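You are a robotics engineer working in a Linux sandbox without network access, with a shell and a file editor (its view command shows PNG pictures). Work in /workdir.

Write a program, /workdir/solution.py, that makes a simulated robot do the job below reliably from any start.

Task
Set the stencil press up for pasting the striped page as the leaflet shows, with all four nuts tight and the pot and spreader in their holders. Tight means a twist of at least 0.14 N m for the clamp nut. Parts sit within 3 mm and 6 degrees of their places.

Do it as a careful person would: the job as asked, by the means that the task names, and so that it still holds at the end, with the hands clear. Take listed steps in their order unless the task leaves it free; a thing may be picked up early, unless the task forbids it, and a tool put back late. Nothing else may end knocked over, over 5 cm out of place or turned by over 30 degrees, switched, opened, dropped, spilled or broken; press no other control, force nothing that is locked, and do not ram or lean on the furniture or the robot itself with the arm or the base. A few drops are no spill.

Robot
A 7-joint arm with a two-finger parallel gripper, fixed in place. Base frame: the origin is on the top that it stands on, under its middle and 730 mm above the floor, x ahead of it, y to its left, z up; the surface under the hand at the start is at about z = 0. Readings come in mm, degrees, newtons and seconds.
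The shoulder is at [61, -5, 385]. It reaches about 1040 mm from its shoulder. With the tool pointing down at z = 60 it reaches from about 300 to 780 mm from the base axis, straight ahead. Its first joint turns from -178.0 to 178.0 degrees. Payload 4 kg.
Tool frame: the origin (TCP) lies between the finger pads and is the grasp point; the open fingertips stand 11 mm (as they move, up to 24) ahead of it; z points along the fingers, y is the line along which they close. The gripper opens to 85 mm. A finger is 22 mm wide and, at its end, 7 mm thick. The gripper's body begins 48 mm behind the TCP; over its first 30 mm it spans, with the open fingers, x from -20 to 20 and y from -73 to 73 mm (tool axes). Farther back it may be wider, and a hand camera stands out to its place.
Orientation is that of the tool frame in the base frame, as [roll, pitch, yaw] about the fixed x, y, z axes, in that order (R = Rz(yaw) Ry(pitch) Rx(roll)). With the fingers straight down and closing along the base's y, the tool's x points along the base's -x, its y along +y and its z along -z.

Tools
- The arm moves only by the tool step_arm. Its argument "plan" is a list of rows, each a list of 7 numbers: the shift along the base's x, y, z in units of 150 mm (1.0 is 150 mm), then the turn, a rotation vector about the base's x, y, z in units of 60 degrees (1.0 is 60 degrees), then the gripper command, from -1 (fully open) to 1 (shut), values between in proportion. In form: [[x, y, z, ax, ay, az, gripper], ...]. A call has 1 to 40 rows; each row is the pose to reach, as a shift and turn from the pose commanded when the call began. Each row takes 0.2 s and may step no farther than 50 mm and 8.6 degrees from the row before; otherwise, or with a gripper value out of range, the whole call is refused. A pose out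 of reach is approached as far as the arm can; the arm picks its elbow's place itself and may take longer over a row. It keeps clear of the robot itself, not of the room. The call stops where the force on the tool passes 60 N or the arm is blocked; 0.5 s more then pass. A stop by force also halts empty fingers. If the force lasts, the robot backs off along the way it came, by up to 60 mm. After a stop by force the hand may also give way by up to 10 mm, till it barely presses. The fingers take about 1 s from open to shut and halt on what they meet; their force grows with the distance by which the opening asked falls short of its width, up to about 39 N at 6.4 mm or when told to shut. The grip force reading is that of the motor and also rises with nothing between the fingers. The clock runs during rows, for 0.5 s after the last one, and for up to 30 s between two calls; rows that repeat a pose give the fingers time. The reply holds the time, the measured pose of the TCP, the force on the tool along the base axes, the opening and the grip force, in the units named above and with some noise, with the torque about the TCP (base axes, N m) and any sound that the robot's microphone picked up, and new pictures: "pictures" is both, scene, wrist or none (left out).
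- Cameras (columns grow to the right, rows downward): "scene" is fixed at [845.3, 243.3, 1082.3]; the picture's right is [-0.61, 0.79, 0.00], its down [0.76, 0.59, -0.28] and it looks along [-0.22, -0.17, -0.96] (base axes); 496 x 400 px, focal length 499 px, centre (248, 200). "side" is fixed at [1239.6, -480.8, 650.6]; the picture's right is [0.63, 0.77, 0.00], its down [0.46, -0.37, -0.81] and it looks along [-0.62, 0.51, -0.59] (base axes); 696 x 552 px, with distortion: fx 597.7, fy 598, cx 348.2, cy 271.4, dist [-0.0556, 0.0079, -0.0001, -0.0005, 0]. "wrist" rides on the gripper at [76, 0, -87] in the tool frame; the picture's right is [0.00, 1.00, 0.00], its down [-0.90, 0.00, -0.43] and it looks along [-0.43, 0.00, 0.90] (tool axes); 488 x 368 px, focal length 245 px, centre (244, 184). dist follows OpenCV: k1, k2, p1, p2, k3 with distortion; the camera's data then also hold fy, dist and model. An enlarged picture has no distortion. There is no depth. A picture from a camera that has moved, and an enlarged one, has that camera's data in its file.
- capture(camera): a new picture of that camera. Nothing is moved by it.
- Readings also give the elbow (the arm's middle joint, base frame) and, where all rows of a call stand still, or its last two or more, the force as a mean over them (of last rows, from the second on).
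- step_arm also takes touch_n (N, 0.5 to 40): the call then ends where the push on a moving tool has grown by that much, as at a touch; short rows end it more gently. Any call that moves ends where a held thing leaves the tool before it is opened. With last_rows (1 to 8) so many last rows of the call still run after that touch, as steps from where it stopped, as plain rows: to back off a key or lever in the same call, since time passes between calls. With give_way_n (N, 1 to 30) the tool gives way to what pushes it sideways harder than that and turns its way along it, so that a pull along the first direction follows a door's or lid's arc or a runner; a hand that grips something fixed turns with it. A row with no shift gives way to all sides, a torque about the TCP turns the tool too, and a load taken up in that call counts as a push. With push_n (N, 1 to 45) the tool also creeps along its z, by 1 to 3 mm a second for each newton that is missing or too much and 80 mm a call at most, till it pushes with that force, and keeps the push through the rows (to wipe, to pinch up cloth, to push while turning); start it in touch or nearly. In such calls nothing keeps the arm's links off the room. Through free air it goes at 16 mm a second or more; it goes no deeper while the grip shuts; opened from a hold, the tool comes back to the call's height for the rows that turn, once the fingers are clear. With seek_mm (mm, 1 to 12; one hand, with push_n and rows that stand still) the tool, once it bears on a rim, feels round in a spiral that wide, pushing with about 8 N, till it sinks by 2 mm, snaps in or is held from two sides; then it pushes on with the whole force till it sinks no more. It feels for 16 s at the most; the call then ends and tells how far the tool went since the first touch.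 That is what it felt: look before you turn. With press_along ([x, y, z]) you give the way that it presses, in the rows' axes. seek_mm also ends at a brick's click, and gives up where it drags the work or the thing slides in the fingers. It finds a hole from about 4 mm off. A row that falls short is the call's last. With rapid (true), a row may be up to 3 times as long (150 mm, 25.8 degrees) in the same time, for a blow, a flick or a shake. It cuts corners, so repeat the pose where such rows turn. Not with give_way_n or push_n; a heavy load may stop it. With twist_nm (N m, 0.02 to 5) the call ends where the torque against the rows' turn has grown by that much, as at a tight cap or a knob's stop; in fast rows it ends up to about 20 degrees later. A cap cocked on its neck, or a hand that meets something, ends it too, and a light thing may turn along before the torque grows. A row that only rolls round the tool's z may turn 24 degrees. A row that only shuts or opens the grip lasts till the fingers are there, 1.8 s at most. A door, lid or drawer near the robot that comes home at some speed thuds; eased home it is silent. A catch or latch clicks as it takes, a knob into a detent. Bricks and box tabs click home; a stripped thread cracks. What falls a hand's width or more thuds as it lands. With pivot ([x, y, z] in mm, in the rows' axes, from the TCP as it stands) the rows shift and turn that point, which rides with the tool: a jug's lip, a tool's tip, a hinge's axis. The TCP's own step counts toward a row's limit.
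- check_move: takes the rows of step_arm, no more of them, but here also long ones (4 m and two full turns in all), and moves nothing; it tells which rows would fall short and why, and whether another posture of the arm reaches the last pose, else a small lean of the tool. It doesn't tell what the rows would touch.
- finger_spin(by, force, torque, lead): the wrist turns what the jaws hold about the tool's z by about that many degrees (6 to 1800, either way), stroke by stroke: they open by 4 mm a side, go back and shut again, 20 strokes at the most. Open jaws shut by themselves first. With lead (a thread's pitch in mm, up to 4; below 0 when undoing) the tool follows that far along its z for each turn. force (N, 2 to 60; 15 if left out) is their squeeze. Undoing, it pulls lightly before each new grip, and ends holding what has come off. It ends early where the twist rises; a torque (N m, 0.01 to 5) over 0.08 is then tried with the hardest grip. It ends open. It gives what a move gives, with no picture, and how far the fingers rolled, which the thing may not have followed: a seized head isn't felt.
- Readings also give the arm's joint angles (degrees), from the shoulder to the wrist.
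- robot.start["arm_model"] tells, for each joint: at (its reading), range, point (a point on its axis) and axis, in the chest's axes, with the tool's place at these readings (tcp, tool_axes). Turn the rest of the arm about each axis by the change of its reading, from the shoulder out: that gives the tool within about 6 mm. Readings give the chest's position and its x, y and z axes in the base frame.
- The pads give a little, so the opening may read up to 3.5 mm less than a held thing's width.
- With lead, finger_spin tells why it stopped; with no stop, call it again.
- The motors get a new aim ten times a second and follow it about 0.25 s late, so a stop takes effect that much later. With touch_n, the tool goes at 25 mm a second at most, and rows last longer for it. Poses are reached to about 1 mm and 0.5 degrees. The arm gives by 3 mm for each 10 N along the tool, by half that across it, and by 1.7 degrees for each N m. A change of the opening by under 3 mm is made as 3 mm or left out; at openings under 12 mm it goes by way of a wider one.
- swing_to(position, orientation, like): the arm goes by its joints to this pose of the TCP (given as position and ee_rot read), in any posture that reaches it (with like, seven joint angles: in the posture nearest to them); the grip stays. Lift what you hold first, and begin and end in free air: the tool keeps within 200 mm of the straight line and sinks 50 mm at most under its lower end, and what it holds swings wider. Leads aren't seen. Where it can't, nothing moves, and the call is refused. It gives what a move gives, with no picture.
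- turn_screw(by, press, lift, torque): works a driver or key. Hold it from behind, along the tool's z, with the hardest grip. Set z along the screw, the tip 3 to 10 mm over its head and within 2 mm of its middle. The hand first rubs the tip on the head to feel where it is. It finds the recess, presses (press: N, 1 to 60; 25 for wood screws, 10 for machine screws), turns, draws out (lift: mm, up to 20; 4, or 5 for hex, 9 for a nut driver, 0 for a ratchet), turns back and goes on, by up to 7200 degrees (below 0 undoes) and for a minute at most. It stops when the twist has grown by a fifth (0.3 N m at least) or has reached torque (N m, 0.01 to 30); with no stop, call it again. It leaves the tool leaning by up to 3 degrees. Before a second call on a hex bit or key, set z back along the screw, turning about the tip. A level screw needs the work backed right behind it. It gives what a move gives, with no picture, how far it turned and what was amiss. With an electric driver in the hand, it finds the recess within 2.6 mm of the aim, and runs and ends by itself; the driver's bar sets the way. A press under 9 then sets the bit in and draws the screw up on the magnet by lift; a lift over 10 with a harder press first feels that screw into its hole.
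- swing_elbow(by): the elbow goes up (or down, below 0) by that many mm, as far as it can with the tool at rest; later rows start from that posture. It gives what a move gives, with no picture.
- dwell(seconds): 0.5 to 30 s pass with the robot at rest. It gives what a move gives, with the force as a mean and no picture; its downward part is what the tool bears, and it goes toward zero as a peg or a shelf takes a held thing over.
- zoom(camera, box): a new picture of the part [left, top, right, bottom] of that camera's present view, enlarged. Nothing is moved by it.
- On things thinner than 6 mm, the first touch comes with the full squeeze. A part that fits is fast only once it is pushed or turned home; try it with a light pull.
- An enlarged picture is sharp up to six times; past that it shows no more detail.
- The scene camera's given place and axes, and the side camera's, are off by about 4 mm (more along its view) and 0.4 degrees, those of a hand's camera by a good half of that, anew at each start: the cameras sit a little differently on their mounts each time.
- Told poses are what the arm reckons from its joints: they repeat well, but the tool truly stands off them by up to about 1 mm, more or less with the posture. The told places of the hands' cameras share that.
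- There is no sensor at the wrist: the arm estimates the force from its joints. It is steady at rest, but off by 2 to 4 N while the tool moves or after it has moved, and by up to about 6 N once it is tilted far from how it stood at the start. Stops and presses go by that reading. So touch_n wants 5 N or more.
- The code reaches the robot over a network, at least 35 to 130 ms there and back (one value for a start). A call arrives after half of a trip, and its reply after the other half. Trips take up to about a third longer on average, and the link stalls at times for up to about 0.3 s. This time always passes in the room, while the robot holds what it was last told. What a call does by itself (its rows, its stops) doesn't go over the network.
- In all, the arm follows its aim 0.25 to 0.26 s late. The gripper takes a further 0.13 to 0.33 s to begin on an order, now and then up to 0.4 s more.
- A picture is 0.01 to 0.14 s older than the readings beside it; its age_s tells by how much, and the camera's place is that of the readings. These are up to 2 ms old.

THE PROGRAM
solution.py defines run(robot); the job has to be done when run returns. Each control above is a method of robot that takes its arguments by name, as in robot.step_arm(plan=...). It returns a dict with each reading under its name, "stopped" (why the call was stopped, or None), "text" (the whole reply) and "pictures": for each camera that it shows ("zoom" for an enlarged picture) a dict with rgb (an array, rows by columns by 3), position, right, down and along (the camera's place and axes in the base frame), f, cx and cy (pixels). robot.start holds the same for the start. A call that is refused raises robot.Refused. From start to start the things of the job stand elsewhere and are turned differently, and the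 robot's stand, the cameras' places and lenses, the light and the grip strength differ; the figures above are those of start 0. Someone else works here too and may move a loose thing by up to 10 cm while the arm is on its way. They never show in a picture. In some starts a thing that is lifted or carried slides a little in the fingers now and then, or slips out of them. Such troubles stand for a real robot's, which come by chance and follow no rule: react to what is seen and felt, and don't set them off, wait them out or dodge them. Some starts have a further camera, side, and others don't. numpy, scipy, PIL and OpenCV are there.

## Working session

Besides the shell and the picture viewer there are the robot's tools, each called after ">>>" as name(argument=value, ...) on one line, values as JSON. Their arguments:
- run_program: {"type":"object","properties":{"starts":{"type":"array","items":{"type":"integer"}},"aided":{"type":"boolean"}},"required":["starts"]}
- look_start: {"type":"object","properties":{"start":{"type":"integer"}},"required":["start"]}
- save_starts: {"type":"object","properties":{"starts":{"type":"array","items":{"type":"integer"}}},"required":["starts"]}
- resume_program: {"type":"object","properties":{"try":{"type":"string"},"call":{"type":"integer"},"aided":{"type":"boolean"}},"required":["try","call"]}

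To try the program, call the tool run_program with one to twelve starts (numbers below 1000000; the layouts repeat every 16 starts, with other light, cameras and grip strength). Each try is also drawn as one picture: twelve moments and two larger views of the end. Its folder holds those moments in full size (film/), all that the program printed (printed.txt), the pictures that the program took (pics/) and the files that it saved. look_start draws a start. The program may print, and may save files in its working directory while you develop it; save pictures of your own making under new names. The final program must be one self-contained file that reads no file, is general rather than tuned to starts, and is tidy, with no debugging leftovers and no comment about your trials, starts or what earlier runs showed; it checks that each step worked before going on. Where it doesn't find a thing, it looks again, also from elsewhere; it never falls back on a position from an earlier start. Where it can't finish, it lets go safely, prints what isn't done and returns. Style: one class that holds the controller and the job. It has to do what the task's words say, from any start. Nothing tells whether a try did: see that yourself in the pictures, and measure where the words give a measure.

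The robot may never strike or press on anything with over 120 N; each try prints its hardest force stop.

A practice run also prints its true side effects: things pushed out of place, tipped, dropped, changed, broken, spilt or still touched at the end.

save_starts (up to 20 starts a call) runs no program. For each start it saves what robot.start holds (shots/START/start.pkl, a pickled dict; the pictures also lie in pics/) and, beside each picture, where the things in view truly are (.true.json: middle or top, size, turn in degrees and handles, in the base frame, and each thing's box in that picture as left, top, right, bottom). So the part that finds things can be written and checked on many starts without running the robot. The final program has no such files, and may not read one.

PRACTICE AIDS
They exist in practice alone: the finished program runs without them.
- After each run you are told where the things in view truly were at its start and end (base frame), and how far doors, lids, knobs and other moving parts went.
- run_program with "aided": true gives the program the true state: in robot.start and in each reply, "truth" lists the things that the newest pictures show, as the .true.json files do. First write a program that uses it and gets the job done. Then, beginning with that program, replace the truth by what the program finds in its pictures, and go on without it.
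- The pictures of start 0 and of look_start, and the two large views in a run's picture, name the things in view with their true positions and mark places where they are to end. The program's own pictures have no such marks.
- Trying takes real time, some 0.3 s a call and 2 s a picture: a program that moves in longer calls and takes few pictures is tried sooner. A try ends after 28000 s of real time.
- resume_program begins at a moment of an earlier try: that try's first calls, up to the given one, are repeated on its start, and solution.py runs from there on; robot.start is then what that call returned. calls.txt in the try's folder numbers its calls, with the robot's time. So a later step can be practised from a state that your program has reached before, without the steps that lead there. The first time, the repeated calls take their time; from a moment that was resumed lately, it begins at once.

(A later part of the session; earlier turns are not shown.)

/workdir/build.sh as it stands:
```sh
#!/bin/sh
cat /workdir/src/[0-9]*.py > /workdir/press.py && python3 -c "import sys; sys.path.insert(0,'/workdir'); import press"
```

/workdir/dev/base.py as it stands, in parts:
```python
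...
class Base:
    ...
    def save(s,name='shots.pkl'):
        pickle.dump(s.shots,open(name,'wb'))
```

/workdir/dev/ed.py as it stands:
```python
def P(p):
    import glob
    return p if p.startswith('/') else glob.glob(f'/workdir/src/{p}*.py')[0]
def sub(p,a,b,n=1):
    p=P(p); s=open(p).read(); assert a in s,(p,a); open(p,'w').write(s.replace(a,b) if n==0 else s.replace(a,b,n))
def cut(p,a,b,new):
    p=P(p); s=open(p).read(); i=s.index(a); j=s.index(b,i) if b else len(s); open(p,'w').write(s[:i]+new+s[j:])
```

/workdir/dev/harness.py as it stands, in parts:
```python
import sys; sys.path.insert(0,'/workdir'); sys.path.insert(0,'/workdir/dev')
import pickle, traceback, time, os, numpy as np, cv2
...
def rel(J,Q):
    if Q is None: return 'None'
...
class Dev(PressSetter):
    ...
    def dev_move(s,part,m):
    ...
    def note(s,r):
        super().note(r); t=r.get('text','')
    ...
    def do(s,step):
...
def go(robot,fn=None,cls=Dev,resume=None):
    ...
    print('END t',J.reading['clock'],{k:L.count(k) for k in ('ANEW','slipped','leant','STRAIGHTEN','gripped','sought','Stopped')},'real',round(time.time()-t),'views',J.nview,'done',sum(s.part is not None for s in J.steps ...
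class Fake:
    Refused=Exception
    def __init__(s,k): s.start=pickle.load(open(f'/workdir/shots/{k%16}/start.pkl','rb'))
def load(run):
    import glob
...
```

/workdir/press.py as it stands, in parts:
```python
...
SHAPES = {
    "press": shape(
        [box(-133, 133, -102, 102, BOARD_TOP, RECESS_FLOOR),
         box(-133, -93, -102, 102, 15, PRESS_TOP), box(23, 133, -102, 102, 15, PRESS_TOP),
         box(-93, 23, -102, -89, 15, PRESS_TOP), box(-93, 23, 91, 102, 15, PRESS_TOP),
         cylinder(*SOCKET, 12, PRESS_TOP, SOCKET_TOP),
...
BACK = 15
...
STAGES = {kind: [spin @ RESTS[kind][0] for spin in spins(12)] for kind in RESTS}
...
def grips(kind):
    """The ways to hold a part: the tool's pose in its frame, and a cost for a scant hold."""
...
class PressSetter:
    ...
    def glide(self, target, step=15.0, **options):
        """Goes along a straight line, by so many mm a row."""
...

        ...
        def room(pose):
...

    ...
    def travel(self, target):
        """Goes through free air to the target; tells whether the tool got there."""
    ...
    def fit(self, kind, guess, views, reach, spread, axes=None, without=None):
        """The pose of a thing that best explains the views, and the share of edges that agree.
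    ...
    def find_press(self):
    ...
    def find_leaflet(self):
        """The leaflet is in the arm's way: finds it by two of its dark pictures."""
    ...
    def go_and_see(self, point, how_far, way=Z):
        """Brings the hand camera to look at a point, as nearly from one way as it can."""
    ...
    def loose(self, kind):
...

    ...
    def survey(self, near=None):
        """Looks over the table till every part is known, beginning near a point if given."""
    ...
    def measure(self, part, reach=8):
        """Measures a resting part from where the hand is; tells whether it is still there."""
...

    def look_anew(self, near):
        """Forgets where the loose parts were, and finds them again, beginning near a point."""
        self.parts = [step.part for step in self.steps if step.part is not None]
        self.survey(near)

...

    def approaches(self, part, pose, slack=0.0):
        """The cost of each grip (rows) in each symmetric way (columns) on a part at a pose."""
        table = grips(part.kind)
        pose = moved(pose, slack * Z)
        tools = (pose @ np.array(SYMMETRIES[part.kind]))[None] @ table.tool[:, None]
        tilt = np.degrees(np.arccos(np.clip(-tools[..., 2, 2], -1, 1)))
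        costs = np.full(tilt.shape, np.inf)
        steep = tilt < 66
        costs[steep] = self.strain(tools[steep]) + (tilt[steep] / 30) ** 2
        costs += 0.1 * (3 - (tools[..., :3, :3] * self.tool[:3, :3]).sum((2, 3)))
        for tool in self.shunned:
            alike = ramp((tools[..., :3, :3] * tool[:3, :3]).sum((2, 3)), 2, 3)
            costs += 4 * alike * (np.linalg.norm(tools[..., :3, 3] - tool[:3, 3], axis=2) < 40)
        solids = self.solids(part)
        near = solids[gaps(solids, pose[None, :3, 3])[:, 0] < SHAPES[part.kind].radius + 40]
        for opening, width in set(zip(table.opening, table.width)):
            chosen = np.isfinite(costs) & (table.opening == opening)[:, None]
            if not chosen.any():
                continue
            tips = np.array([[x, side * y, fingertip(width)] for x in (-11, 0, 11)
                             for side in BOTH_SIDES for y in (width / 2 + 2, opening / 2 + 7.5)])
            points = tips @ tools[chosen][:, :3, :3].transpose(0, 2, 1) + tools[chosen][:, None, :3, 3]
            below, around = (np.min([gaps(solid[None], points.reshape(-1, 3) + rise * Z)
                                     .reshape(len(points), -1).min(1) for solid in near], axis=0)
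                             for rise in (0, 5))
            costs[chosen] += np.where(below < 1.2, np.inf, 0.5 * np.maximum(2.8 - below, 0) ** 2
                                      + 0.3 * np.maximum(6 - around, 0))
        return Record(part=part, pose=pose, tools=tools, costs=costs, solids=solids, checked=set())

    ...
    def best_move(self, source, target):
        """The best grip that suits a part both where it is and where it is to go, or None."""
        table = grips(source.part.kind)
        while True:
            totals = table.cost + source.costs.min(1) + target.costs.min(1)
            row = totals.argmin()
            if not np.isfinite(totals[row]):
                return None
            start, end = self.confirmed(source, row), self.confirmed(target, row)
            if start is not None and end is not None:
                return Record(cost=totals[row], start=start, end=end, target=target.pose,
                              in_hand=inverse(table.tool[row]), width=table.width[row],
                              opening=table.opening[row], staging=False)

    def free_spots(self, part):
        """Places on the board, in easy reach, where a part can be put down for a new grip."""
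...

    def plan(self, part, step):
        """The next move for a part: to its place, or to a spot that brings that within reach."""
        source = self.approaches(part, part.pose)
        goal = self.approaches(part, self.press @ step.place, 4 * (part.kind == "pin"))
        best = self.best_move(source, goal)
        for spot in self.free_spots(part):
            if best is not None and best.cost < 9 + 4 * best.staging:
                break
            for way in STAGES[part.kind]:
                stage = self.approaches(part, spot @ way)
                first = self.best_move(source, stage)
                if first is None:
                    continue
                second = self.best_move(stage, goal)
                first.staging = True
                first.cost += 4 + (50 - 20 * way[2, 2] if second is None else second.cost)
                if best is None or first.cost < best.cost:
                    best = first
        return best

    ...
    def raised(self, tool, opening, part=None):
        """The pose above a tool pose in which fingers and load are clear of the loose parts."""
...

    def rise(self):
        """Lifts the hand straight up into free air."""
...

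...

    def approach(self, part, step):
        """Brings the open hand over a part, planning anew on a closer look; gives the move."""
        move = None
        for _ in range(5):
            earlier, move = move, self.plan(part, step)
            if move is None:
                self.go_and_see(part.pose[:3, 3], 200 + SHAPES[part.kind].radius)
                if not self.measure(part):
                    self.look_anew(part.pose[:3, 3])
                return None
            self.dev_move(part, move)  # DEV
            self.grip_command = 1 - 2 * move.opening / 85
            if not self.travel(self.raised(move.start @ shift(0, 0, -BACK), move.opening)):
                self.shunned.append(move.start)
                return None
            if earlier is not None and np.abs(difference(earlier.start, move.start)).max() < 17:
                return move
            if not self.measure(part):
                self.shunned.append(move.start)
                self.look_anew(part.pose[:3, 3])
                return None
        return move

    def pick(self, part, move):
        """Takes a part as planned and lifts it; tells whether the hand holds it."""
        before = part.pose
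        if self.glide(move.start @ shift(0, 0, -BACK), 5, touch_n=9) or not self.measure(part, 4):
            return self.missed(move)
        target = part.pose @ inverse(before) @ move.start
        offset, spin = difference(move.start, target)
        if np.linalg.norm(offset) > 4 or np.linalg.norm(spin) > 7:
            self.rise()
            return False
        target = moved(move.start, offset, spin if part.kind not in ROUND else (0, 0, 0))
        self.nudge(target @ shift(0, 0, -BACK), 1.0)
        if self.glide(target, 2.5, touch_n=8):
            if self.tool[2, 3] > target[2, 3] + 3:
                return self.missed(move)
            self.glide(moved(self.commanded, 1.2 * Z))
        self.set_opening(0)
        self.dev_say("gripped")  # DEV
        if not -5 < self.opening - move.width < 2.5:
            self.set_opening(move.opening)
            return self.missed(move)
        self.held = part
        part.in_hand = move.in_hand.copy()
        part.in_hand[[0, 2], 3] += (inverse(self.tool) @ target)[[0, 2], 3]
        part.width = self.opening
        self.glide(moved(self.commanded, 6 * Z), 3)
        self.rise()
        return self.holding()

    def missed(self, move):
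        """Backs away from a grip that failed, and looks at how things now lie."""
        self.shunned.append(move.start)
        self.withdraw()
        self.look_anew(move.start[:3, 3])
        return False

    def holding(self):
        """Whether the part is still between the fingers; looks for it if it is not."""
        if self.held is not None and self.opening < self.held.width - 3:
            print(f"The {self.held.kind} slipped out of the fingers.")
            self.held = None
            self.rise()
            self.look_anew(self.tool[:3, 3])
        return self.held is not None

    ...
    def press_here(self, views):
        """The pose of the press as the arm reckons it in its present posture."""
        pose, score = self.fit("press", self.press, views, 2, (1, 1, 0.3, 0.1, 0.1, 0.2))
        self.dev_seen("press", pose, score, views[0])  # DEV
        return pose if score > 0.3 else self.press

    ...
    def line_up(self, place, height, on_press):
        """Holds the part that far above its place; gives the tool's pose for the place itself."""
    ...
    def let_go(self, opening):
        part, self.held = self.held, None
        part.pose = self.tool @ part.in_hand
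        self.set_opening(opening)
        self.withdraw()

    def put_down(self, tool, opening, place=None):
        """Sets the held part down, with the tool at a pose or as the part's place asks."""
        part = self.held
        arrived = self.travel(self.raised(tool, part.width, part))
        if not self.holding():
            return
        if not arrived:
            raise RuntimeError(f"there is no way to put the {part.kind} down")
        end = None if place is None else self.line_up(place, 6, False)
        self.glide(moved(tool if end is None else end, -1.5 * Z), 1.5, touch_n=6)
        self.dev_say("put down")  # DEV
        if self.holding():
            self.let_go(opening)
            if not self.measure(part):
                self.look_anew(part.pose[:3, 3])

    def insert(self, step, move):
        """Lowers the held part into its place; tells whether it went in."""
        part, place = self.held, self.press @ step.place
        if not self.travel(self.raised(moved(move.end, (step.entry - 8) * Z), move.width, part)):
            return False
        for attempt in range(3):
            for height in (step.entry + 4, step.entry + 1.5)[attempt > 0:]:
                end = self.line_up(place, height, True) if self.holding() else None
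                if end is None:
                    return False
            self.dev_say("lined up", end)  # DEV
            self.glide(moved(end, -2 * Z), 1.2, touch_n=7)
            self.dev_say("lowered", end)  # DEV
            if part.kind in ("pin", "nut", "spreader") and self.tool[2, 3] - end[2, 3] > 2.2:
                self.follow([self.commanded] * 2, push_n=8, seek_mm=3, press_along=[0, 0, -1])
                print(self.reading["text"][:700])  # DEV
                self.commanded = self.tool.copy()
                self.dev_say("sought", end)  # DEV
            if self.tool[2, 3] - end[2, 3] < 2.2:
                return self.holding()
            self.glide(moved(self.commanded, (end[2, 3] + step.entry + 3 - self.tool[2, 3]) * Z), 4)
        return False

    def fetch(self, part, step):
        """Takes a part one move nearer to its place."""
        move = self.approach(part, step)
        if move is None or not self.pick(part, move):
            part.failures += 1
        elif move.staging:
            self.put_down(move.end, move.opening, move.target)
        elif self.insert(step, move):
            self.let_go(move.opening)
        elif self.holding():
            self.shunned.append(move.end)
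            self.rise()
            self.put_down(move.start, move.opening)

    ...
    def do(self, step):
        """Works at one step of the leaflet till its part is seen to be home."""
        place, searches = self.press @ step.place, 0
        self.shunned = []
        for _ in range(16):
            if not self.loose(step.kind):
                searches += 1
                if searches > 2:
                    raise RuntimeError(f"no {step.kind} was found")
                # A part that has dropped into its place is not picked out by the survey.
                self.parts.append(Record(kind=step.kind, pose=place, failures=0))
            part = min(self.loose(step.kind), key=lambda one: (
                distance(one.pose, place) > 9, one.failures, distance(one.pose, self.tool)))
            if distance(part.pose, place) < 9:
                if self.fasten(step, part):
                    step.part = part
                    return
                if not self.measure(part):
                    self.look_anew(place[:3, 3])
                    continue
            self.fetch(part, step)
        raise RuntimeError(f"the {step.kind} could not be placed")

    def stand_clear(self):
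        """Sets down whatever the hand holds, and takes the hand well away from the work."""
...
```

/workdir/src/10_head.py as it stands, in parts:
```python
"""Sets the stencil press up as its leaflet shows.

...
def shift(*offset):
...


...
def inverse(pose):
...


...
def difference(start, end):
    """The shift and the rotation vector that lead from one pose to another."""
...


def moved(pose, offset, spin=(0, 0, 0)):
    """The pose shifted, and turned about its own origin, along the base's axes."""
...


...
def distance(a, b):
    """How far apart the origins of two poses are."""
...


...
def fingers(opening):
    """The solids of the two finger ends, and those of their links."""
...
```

View /workdir/tmp/v.png

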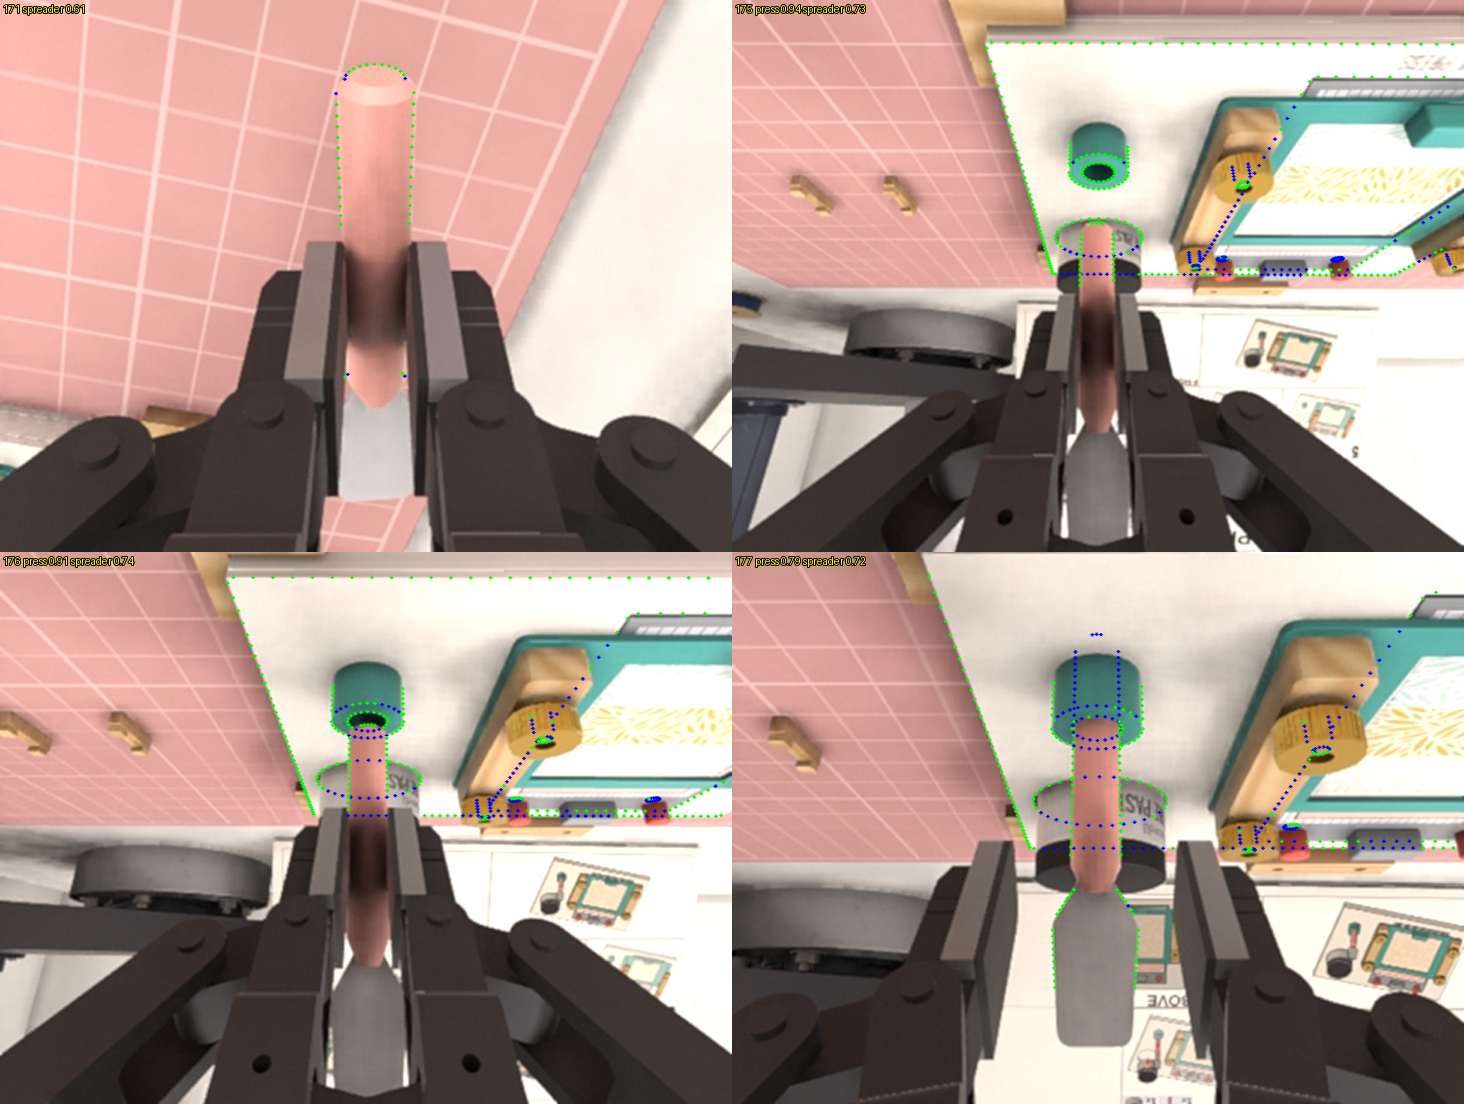

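View /workdir/runs/017_start8/film.png

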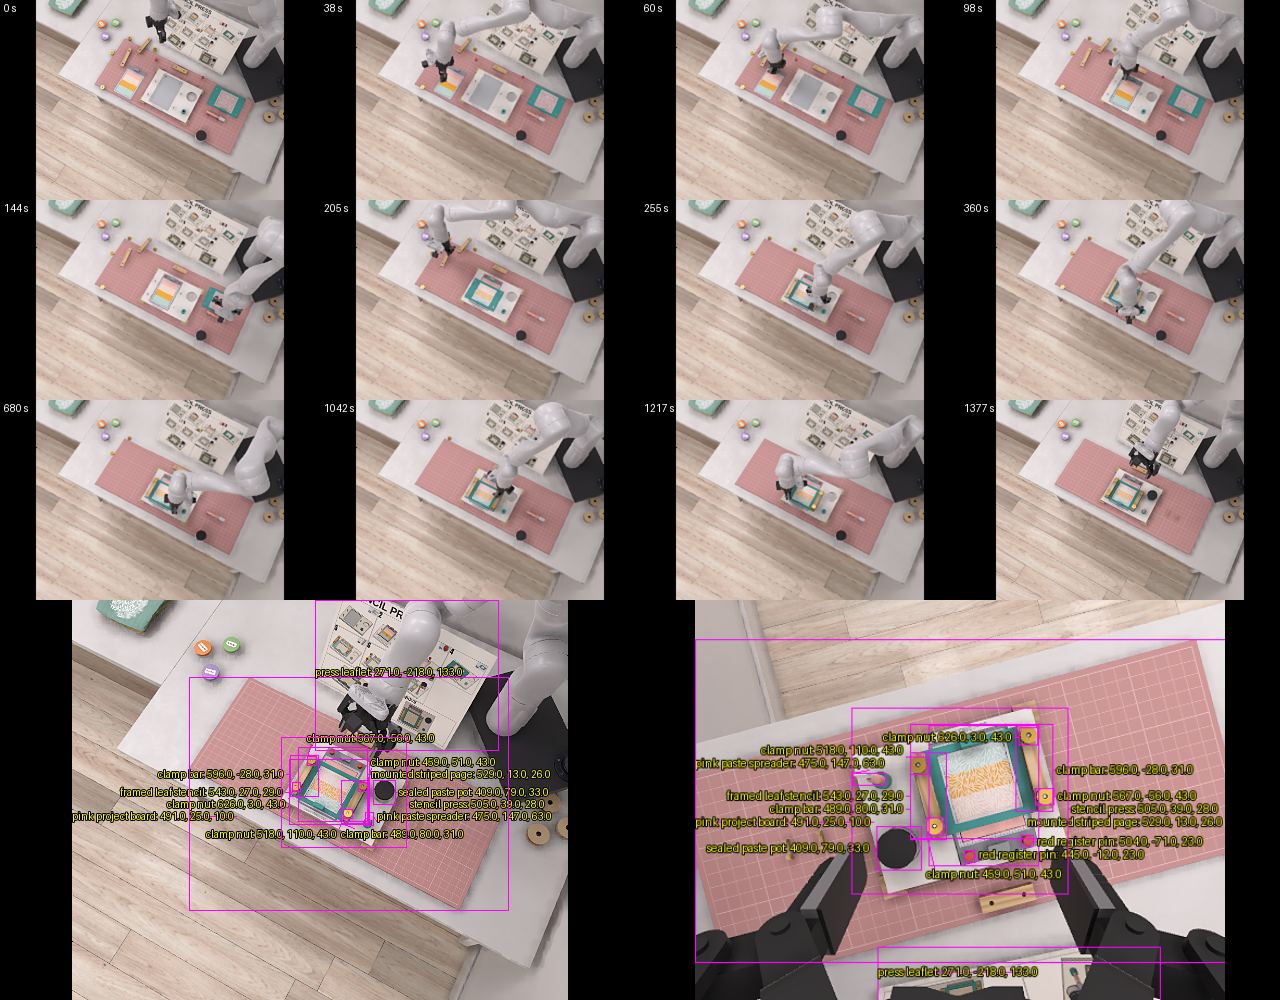

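```bash
cd /workdir && python3 - <<'E'
from PIL import Image
im=Image.open('runs/017_start8/film.png'); print(im.size)
a=im.crop((820,740,920,820)).resize((900,720),Image.BICUBIC)
b=Image.open('runs/017_start8/film/11_1377s.png'); print(b.size)
b=b.crop((290,180,340,240)).resize((600,720),Image.BICUBIC)
o=Image.new('RGB',(1500,720)); o.paste(a,(0,0)); o.paste(b,(900,0)); o.save('tmp/v.png')
E
tail -5 runs/017_start8/calls.txt | cut -c1-300; ls runs/017_start8/pics | tail -5
```

```text
(1280, 1000)
(640, 400)
507 1371.5 s step_arm
508 1371.6 s zoom
509 1373.0 s step_arm
510 1374.6 s step_arm
511 1377.3 s step_arm
553_zoom.png
555_zoom.json
555_zoom.png
561_zoom.json
561_zoom.png
```

View /workdir/tmp/v.png

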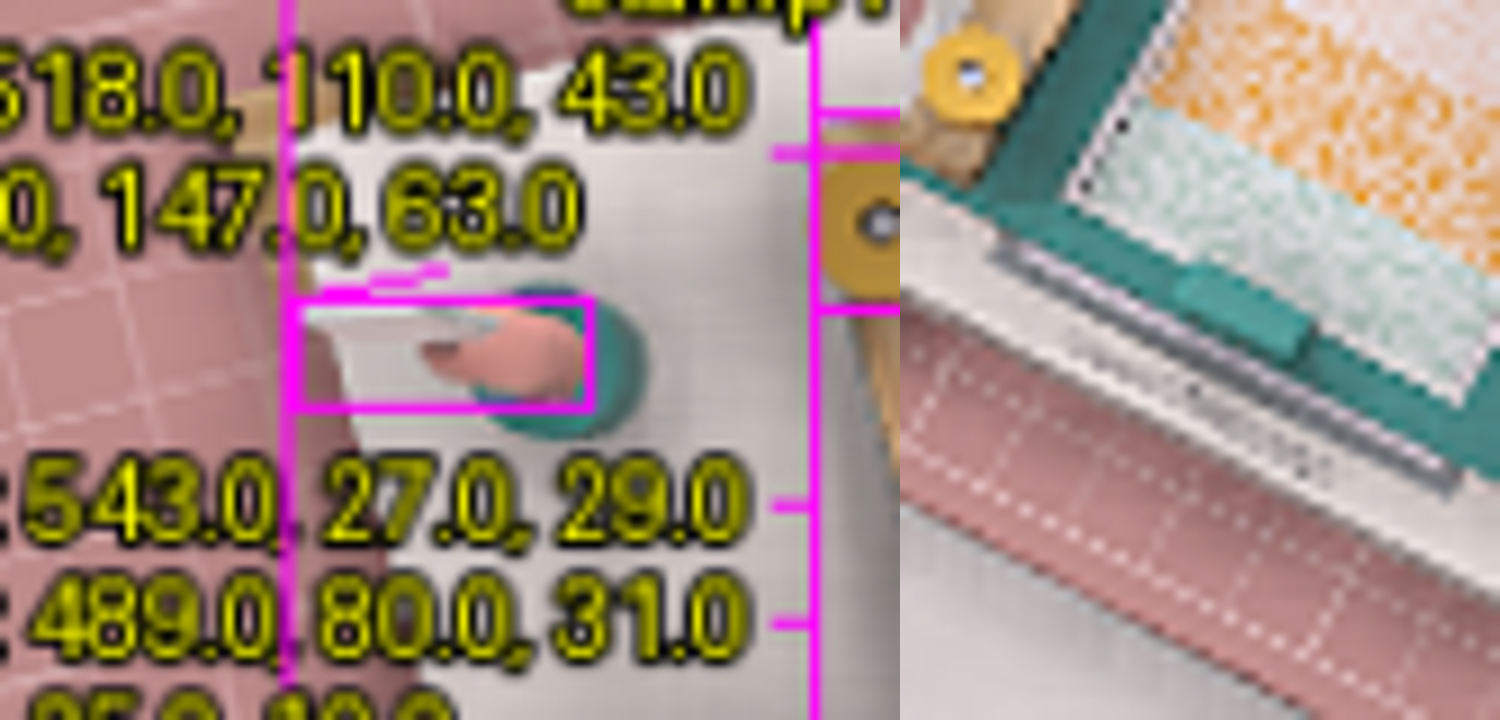

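```bash
cd /workdir && python3 - <<'E'
import sys; sys.path.insert(0,'dev')
from ed import *
sub('50','''    def approaches(self, part, pose, slack=0.0):
        """The cost of each grip (rows) in each symmetric way (columns) on a part at a pose."""
        table = grips(part.kind)
        pose = moved(pose, slack * Z)
''','''    def approaches(self, part, rest, drop=0.0):
        """The cost of each grip (rows) in each symmetric way (columns) on a part that is at rest
        in a pose, or is let go a little above it."""
        table = grips(part.kind)
        pose = moved(rest, drop * Z)
''')
sub('50','''        return Record(part=part, pose=pose, tools=tools, costs=costs, solids=solids, checked=set())''',
'''        return Record(part=part, rest=rest, pose=pose, tools=tools, costs=costs + drop / 4,
                      solids=solids, checked=set())''')
sub('50','''                return Record(cost=totals[row], start=start, end=end, target=target.pose,
''','''                return Record(cost=totals[row], start=start, end=end, source=source.rest,
                              target=target.rest, drop=distance(target.pose, target.rest),
''')
cut('50','    def plan(self, part, step):',None,'''    def gentlest_move(self, source, rest, drops):
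        """The best move to a place of rest, with the least drop that leaves the fingers room."""
        for drop in drops:
            move = self.best_move(source, self.approaches(source.part, rest, drop))
            if move is not None:
                return move
        return None

    def plan(self, part, step):
        """The next move for a part: to its place, or to a spot that brings that within reach."""
        source = self.approaches(part, part.pose)
        goal = self.approaches(part, self.press @ step.place, 3.5 * (part.kind == "pin"))
        best = self.best_move(source, goal)
        for spot in self.free_spots(part):
            if best is not None and best.cost < 9 + 4 * best.staging:
                break
            for way in STAGES[part.kind]:
                first = self.gentlest_move(source, spot @ way,
                                           (0, 4, 8) if part.kind in ("pin", "nut") else (0,))
                if first is None:
                    continue
                second = self.best_move(self.approaches(part, spot @ way), goal)
                first.staging = True
                first.cost += 4 + (50 - 20 * way[2, 2] if second is None else second.cost)
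                if best is None or first.cost < best.cost:
                    best = first
        return best
''')
cut('60','    def approach(self, part, step):','    def pick(self','''    def approach(self, part, step):
        """Brings the open hand over a part, planning anew on a closer look; gives the move."""
        for attempt in range(4):
            move = self.plan(part, step)
            if move is None:
                self.go_and_see(part.pose[:3, 3], 200 + SHAPES[part.kind].radius)
                if not self.measure(part):
                    self.look_anew(part)
                return None
            self.dev_move(part, move)  # DEV
            self.grip_command = 1 - 2 * move.opening / 85
            before = self.tool
            if not self.travel(self.raised(move.start @ shift(0, 0, -BACK), move.opening)):
                self.shunned.append(move.start)
                return None
            if attempt > 0 and np.abs(difference(before, self.tool)).max() < 17:
                return move
            if not self.measure(part):
                self.shunned.append(move.start)
                self.look_anew(part)
                return None
            if attempt > 0 and distance(move.source, part.pose) < 2.5:
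                return move
        return None

''')
sub('60','''        before = part.pose
        if self.glide(move.start @ shift(0, 0, -BACK), 5, touch_n=9) or not self.measure(part, 4):
            return self.missed(move)
        target = part.pose @ inverse(before) @ move.start
''','''        if self.glide(move.start @ shift(0, 0, -BACK), 5, touch_n=9) or not self.measure(part, 4):
            return self.missed(part, move)
        target = part.pose @ inverse(move.source) @ move.start
''')
sub('60','return self.missed(move)','return self.missed(part, move)',0)
sub('60','def missed(self, move):','def missed(self, part, move):')
sub('60','self.look_anew(move.start[:3, 3])','self.look_anew(part)')
sub('60','''            print(f"The {self.held.kind} slipped out of the fingers.")
            self.held = None
            self.rise()
            self.look_anew(self.tool[:3, 3])
''','''            part, self.held = self.held, None
            print(f"The {part.kind} slipped out of the fingers.")
            part.pose = self.tool @ part.in_hand
            self.rise()
            self.look_anew(part)
''')
sub('60','self.look_anew(part.pose[:3, 3])','self.look_anew(part)',0)
sub('60','self.look_anew(place[:3, 3])','self.look_anew(part)')
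cut('40','    def look_anew(self, near):',None,'''    def look_anew(self, lost):
        """Forgets where a part and its loose neighbours were, and finds them again."""
        self.parts = [part for part in self.parts if any(part is step.part for step in self.steps)
                      or (part is not lost and not self.neighbours(part, lost))]
        self.survey(lost.pose[:3, 3])

    @staticmethod
    def neighbours(one, other):
        reach = SHAPES[one.kind].radius + SHAPES[other.kind].radius + 20
        return np.linalg.norm(one.pose[:2, 3] - other.pose[:2, 3]) < reach
''')
sub('60','''    def put_down(self, tool, opening, place=None):
        """Sets the held part down, with the tool at a pose or as the part's place asks."""
''','''    def put_down(self, tool, rest, opening, drop=0.0):
        """Sets the held part down on the table; the tool's pose for that is roughly known."""
''')
sub('60','''        end = None if place is None else self.line_up(place, 6, False)
''','''        end = self.line_up(rest, 6 + drop, False)
''')
sub('60','''            self.let_go(opening)
            if not self.measure(part):
''','''            self.let_go(opening)
            part.pose[2, 3] = rest[2, 3]
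            if not self.measure(part):
''')
sub('60','self.put_down(move.end, move.opening, move.target)','self.put_down(move.end, move.target, move.opening, move.drop)')
sub('60','self.put_down(move.start, move.opening)','self.put_down(move.start, move.source, move.opening)')
sub('60','''            if part.kind in ("pin", "nut", "spreader") and self.tool[2, 3] - end[2, 3] > 2.2:''','''            if part.kind in ("pin", "nut", "spreader") and self.tool[2, 3] - end[2, 3] > short:''')
sub('60','''            if self.tool[2, 3] - end[2, 3] < 2.2:''','''            if self.tool[2, 3] - end[2, 3] < short:''')
sub('60','''        part, place = self.held, self.press @ step.place
        if not self.travel(self.raised(moved(move.end''','''        part, place, short = self.held, self.press @ step.place, max(2.2, move.drop + 1)
        if not self.travel(self.raised(moved(move.end''')
sub('60','self.fit("press", self.press, views, 2, (1, 1, 0.3, 0.1, 0.1, 0.2))','self.fit("press", self.press, views, 3, (1.3, 1.3, 0.3, 0.1, 0.1, 0.3))')
E
./build.sh; cat dev/truth.py; ls tmp | head -50; ls runs/01[2-6]*/state*
```

```text
import json, numpy as np
def things(s):
    T={}
    for c in ('scene','side','wrist'):
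        try: t=json.load(open(f'/workdir/shots/{s}/pics/000_{c}.true.json'))['things']
        except Exception: continue
        for x in t: T[(x['name'],tuple(x['centre']))]=x
    return list(T.values())
def press(T):
    pg=[x for x in T if 'page' in x['name']][0]; a=np.radians(pg['yaw']); R=np.array([[np.cos(a),-np.sin(a)],[np.sin(a),np.cos(a)]])
    return np.array(pg['centre'][:2])-R@[-235,-39.6]*1.0, pg['yaw'], R
b.py
g1.py
g2.py
g3.py
k.py
m.py
m.txt
scenes.png
t1.py
t2.py
t3.py
t4.py
t5.py
t6.py
v.png
runs/013_start8/state_60.pkl
runs/014_start4/state_188.pkl
runs/014_start4/state_243.pkl
runs/014_start4/state_261.pkl
runs/015_start4/state_262.pkl
```

```bash
cd /workdir && cat > tmp/p1.py <<'E'
import sys; sys.path.insert(0,'dev')
from harness import *
import glob
d='runs/017_start6'; print(sorted(glob.glob(d+'/state*')))
f=sorted(glob.glob(d+'/state*'),key=lambda s:int(s.split('_')[-1][:-4]))[-1]
J=Dev(Fake(6)); J.__dict__.update(pickle.load(open(f,'rb'))); J.reading={'clock':0,'joint angles':[0]*7}
for p in J.parts: print(p.kind,rel(J,p.pose))
step=[s for s in J.steps if s.part is None][0]; part=J.loose('pin')[0]
for k in range(4):
    t=time.time(); m=J.plan(part,step); print(time.time()-t,m.drop); J.dev_move(part,m)
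    if not m.staging: break
    part.pose=m.target
E
python3 tmp/p1.py
```

```text
['runs/017_start6/state_55.pkl', 'runs/017_start6/state_74.pkl', 'runs/017_start6/state_95.pkl']
stencil [269.89 109.39   7.99] z[ 0. -0.  1.] yaw 0.0
pot [ 266.06 -119.59   29.98] z[ 0. -0.  1.] yaw -3.6
spreader [239.4    5.29  18.15] z[0.99 0.   0.11] yaw 89.8
page [-35.13   0.64  18.99] z[0. 0. 1.] yaw 0.3
nut [-349.84  162.45   14.  ] z[ 0. -0.  1.] yaw -2.0
nut [-306.75  139.44   14.  ] z[ 0. -0.  1.] yaw 0.1
nut [-404.77 -146.4     8.07] z[-0.19 -0.29  0.94] yaw -0.6
bar [-355.82   -2.61   14.  ] z[ 0. -0.  1.] yaw 18.4
bar [-234.79   95.42   14.  ] z[ 0. -0.  1.] yaw 90.0
pin [-55.53 216.66   6.  ] z[-0.  0. -1.] yaw 176.7
nut [-414.76   87.86    6.  ] z[ 0. -0.  1.] yaw -0.3
pin [-76.96  77.73  27.5 ] z[0.01 0.01 1.  ] yaw -162.9
7.934183359146118 0.0
MOVE pin t=0 cost 76.5 stage True [-200.   20.   14.] z[-0.  0. -1.] yaw 44.9 from tilt 10 post [-23.  52. 120.   9.  12.  65.] to tilt 10 post [-17.  67.  65.  -3.  58. -14.] grip [-8.   -0.   25.07]
8.380718469619751 4.0
MOVE pin t=0 cost 29.7 stage True [-260.  -80.   15.] z[ 0.71 -0.71 -0.  ] yaw 130.9 from tilt 60 post [  8.  94.  28.  70.  73. -93.] to tilt 30 post [-25.  86.  24. -38.  75. -86.] grip [-8.   -0.   25.07]
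6.392990589141846 3.5
MOVE pin t=0 cost 11.0 stage False  from tilt 60 post [ 14.  91.  36.  70.  44. -71.] to tilt 30 post [-10.  60.  90.  -3.  60.  -6.] grip [-4.   -0.   25.07]
```

```bash
cd /workdir && cat >> dev/harness.py <<'E'
E
python3 - <<'E'
import sys; sys.path.insert(0,'/workdir/dev')
from ed import *
sub('/workdir/dev/harness.py','class Fake:','''def subset(J,kinds):
    J.find_press(); J.find_leaflet(); J.survey()
    for s in J.steps:
        if s.kind in kinds: J.do(s)
def truth(J,word,reply=None):
    r=reply or J.robot.capture(camera='wrist'); t=r.get('truth') or []
    if isinstance(t,dict): t=t.get('things',t)
    return [{k:x[k] for k in ('centre','yaw','tilt','foot_top_z') if k in x} for x in t if word in x['name']]
class Fake:''')
E
cat > solution.py <<'E'
import sys; sys.path.insert(0,'/workdir/dev')
from harness import *
def fn(J):
    subset(J,('page','pin','spreader'))
    print('press',truth(J,'stencil press'))
    for k in range(6):
        print('TRUTH',J.reading['clock'],truth(J,'spreader')); J.note(J.robot.dwell(seconds=[1,2,4,8,8,1][k]))
    J.stand_clear()
def run(robot): go(robot,fn)
E
```

```text
(no output)
```

>>> run_program(starts=[6,1,3,10], aided=true)

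```text
start 6: the program ran to its end; ended at 732 s after 436 calls; force stops 0; side effects: none; picture: runs/018_start6/film.png
truly, at the start (base frame, mm): mounted striped page middle [664.0, -135.0, 15.0], turned 135.0 degrees; framed leaf stencil middle [201.0, 117.0, 16.0], turned 135.0 degrees; red register pin middle [356.0, -189.0, 11.0], turned -113.0 degrees; clamp bar middle [569.0, -230.0, 14.0], turned -135.0 degrees; red register pin middle [465.0, -215.0, 19.0], turned -143.0 degrees; clamp bar middle [724.0, -246.0, 14.0], turned -27.0 degrees; sealed paste pot middle [366.0, 276.0, 30.0], turned 164.0 degrees; pink paste spreader middle [288.0, 178.0, 21.0], turned -135.0 degrees; clamp nut middle [603.0, -358.0, 14.0], turned 94.0 degrees; clamp nut middle [860.0, -179.0, 8.0], turned 15.0 degrees; clamp nut middle [702.0, -351.0, 6.0], turned 169.0 degrees; clamp nut middle [589.0, -312.0, 14.0], turned 123.0 degrees; stencil press middle [470.0, 4.0, 28.0], turned 135.0 degrees; pink project board middle [456.0, -10.0, 10.0], turned 135.0 degrees
truly, at the end (base frame, mm): mounted striped page middle [494.0, -23.0, 26.0], turned 135.0 degrees; framed leaf stencil middle [201.0, 117.0, 16.0], turned 135.0 degrees; red register pin middle [410.0, -47.0, 23.0], turned -54.0 degrees; clamp bar middle [569.0, -230.0, 14.0], turned -135.0 degrees; red register pin middle [469.0, -106.0, 23.0], turned -145.0 degrees; clamp bar middle [724.0, -246.0, 14.0], turned -27.0 degrees; sealed paste pot middle [366.0, 276.0, 30.0], turned 164.0 degrees; pink paste spreader middle [441.0, 111.0, 63.0], turned -67.0 degrees; clamp nut middle [603.0, -358.0, 14.0], turned 94.0 degrees; clamp nut middle [860.0, -179.0, 8.0], turned 15.0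 degrees; clamp nut middle [702.0, -351.0, 6.0], turned 169.0 degrees; clamp nut middle [589.0, -312.0, 14.0], turned 123.0 degrees; stencil press middle [470.0, 4.0, 28.0], turned 135.0 degrees; pink project board middle [456.0, -10.0, 10.0], turned 135.0 degrees; press leaflet middle [283.0, -265.0, 133.0], turned 137.0 degrees
END t 732.0 {'ANEW': 5, 'slipped': 0, 'leant': 0, 'STRAIGHTEN': 3, 'gripped': 13, 'sought': 1, 'Stopped': 0} real 680 views 145 done 4

start 1: the program ran to its end; ended at 744 s after 409 calls; force stops 0; side effects: none; picture: runs/018_start1/film.png
truly, at the start (base frame, mm): mounted striped page middle [735.0, -135.0, 15.0], turned 135.0 degrees; framed leaf stencil middle [272.0, 117.0, 16.0], turned 135.0 degrees; red register pin middle [516.0, -237.0, 11.0], turned -150.0 degrees; clamp bar middle [640.0, -230.0, 14.0], turned -135.0 degrees; red register pin middle [344.0, -133.0, 7.0], turned 141.0 degrees; clamp bar middle [601.0, -268.0, 14.0], turned -135.0 degrees; sealed paste pot middle [457.0, 302.0, 28.0], turned -105.0 degrees; pink paste spreader middle [358.0, 178.0, 21.0], turned -135.0 degrees; clamp nut middle [831.0, -292.0, 6.0], turned 178.0 degrees; clamp nut middle [612.0, -342.0, 6.0], turned 16.0 degrees; clamp nut middle [890.0, -135.0, 8.0], turned -21.0 degrees; clamp nut middle [850.0, -239.0, 14.0], turned 34.0 degrees; press leaflet middle [277.0, -225.0, 133.0], turned 133.0 degrees
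truly, at the end (base frame, mm): mounted striped page middle [565.0, -22.0, 26.0], turned 135.0 degrees; framed leaf stencil middle [272.0, 117.0, 16.0], turned 135.0 degrees; red register pin middle [541.0, -106.0, 23.0], turned -138.0 degrees; clamp bar middle [640.0, -230.0, 14.0], turned -135.0 degrees; red register pin middle [453.0, 199.0, 15.0], turned 136.0 degrees; clamp bar middle [601.0, -268.0, 14.0], turned -135.0 degrees; sealed paste pot middle [457.0, 302.0, 28.0], turned -105.0 degrees; pink paste spreader middle [358.0, 178.0, 21.0], turned -135.0 degrees; clamp nut middle [831.0, -292.0, 6.0], turned 178.0 degrees; clamp nut middle [612.0, -342.0, 6.0], turned 16.0 degrees; clamp nut middle [890.0, -135.0, 8.0], turned -21.0 degrees; clamp nut middle [850.0, -239.0, 14.0], turned 34.0 degrees; stencil press middle [541.0, 4.0, 28.0], turned 135.0 degrees; pink project board middle [527.0, -10.0, 10.0], turned 135.0 degrees; red ribbon reel middle [92.0, 262.0, 9.0], turned 135.0 degrees
EXC RuntimeError('the pin could not be placed')
END t 743.6 {'ANEW': 0, 'slipped': 0, 'leant': 0, 'STRAIGHTEN': 1, 'gripped': 18, 'sought': 1, 'Stopped': 0} real 813 views 141 done 2

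start 3: the program ran to its end; ended at 308 s after 198 calls; force stops 0; side effects: none; picture: runs/018_start3/film.png
truly, at the start (base frame, mm): mounted striped page middle [524.0, 135.0, 15.0], turned 90.0 degrees; framed leaf stencil middle [375.0, 640.0, 16.0], turned 90.0 degrees; red register pin middle [483.0, 529.0, 19.0], turned 174.0 degrees; clamp bar middle [620.0, 4.0, 14.0], turned 155.0 degrees; red register pin middle [319.0, 124.0, 19.0], turned 2.0 degrees; clamp bar middle [296.0, 77.0, 13.0], turned 93.0 degrees; sealed paste pot middle [569.0, 699.0, 30.0], turned 148.0 degrees; pink paste spreader middle [479.0, 622.0, 21.0], turned -180.0 degrees; clamp nut middle [367.0, -12.0, 14.0], turned 167.0 degrees; clamp nut middle [516.0, 49.0, 14.0], turned 158.0 degrees; clamp nut middle [321.0, 182.0, 14.0], turned 118.0 degrees; clamp nut middle [427.0, 36.0, 14.0], turned 173.0 degrees; stencil press middle [485.0, 370.0, 28.0], turned 90.0 degrees; pink project board middle [465.0, 370.0, 10.0], turned 90.0 degrees; press leaflet middle [157.0, 412.0, 133.0], turned 83.0 degrees
truly, at the end (base frame, mm): mounted striped page middle [484.0, 334.0, 26.0], turned 90.0 degrees; framed leaf stencil middle [375.0, 640.0, 16.0], turned 90.0 degrees; red register pin middle [406.0, 293.0, 23.0], turned 171.0 degrees; clamp bar middle [620.0, 4.0, 14.0], turned 155.0 degrees; red register pin middle [406.0, 377.0, 23.0], turned 36.0 degrees; clamp bar middle [296.0, 77.0, 13.0], turned 93.0 degrees; sealed paste pot middle [569.0, 699.0, 30.0], turned 148.0 degrees; pink paste spreader middle [539.0, 467.0, 63.0], turned 104.0 degrees; clamp nut middle [367.0, -12.0, 14.0], turned 167.0 degrees; clamp nut middle [516.0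, 49.0, 14.0], turned 158.0 degrees; clamp nut middle [321.0, 182.0, 14.0], turned 118.0 degrees; clamp nut middle [427.0, 36.0, 14.0], turned 173.0 degrees; stencil press middle [484.0, 370.0, 28.0], turned 90.0 degrees; pink project board middle [465.0, 370.0, 10.0], turned 90.0 degrees; press leaflet middle [157.0, 412.0, 133.0], turned 83.0 degrees
END t 307.8 {'ANEW': 1, 'slipped': 0, 'leant': 0, 'STRAIGHTEN': 1, 'gripped': 6, 'sought': 1, 'Stopped': 0} real 303 views 72 done 4

start 10: the program ran to its end; ended at 231 s after 162 calls; force stops 0; side effects: none; picture: runs/018_start10/film.png
truly, at the start (base frame, mm): mounted striped page middle [524.0, 135.0, 15.0], turned 90.0 degrees; framed leaf stencil middle [375.0, 640.0, 16.0], turned 90.0 degrees; clamp bar middle [353.0, -22.0, 14.0], turned -93.0 degrees; red register pin middle [354.0, 525.0, 19.0], turned -176.0 degrees; clamp bar middle [299.0, 97.0, 13.0], turned -96.0 degrees; sealed paste pot middle [574.0, 709.0, 30.0], turned 58.0 degrees; pink paste spreader middle [479.0, 622.0, 21.0], turned 180.0 degrees; clamp nut middle [486.0, -39.0, 9.0], turned 150.0 degrees; clamp nut middle [561.0, -44.0, 6.0], turned -145.0 degrees; clamp nut middle [425.0, 29.0, 14.0], turned 10.0 degrees; clamp nut middle [615.0, 33.0, 14.0], turned -33.0 degrees; stencil press middle [485.0, 370.0, 28.0], turned 90.0 degrees; pink project board middle [465.0, 370.0, 10.0], turned 90.0 degrees; shut purple tin middle [350.0, -130.0, 11.0], turned 102.0 degrees; shut green tin middle [243.0, -125.0, 11.0], turned 95.0 degrees
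truly, at the end (base frame, mm): mounted striped page middle [485.0, 335.0, 26.0], turned 90.0 degrees; framed leaf stencil middle [375.0, 640.0, 16.0], turned 90.0 degrees; red register pin middle [407.0, 293.0, 23.0], turned -145.0 degrees; clamp bar middle [353.0, -22.0, 14.0], turned -93.0 degrees; red register pin middle [407.0, 377.0, 23.0], turned -162.0 degrees; clamp bar middle [299.0, 97.0, 13.0], turned -96.0 degrees; sealed paste pot middle [574.0, 709.0, 30.0], turned 58.0 degrees; pink paste spreader middle [540.0, 468.0, 63.0], turned 66.0 degrees; clamp nut middle [486.0, -39.0, 9.0], turned 150.0 degrees; clamp nut middle [561.0, -44.0, 6.0], turned -145.0 degrees; clamp nut middle [425.0, 29.0, 14.0], turned 10.0 degrees; clamp nut middle [615.0, 33.0, 14.0], turned -33.0 degrees; stencil press middle [485.0, 370.0, 28.0], turned 90.0 degrees; pink project board middle [465.0, 370.0, 10.0], turned 90.0 degrees; press leaflet middle [142.0, 420.0, 133.0], turned 82.0 degrees
END t 231.1 {'ANEW': 0, 'slipped': 0, 'leant': 0, 'STRAIGHTEN': 0, 'gripped': 5, 'sought': 0, 'Stopped': 0} real 214 views 64 done 4
```

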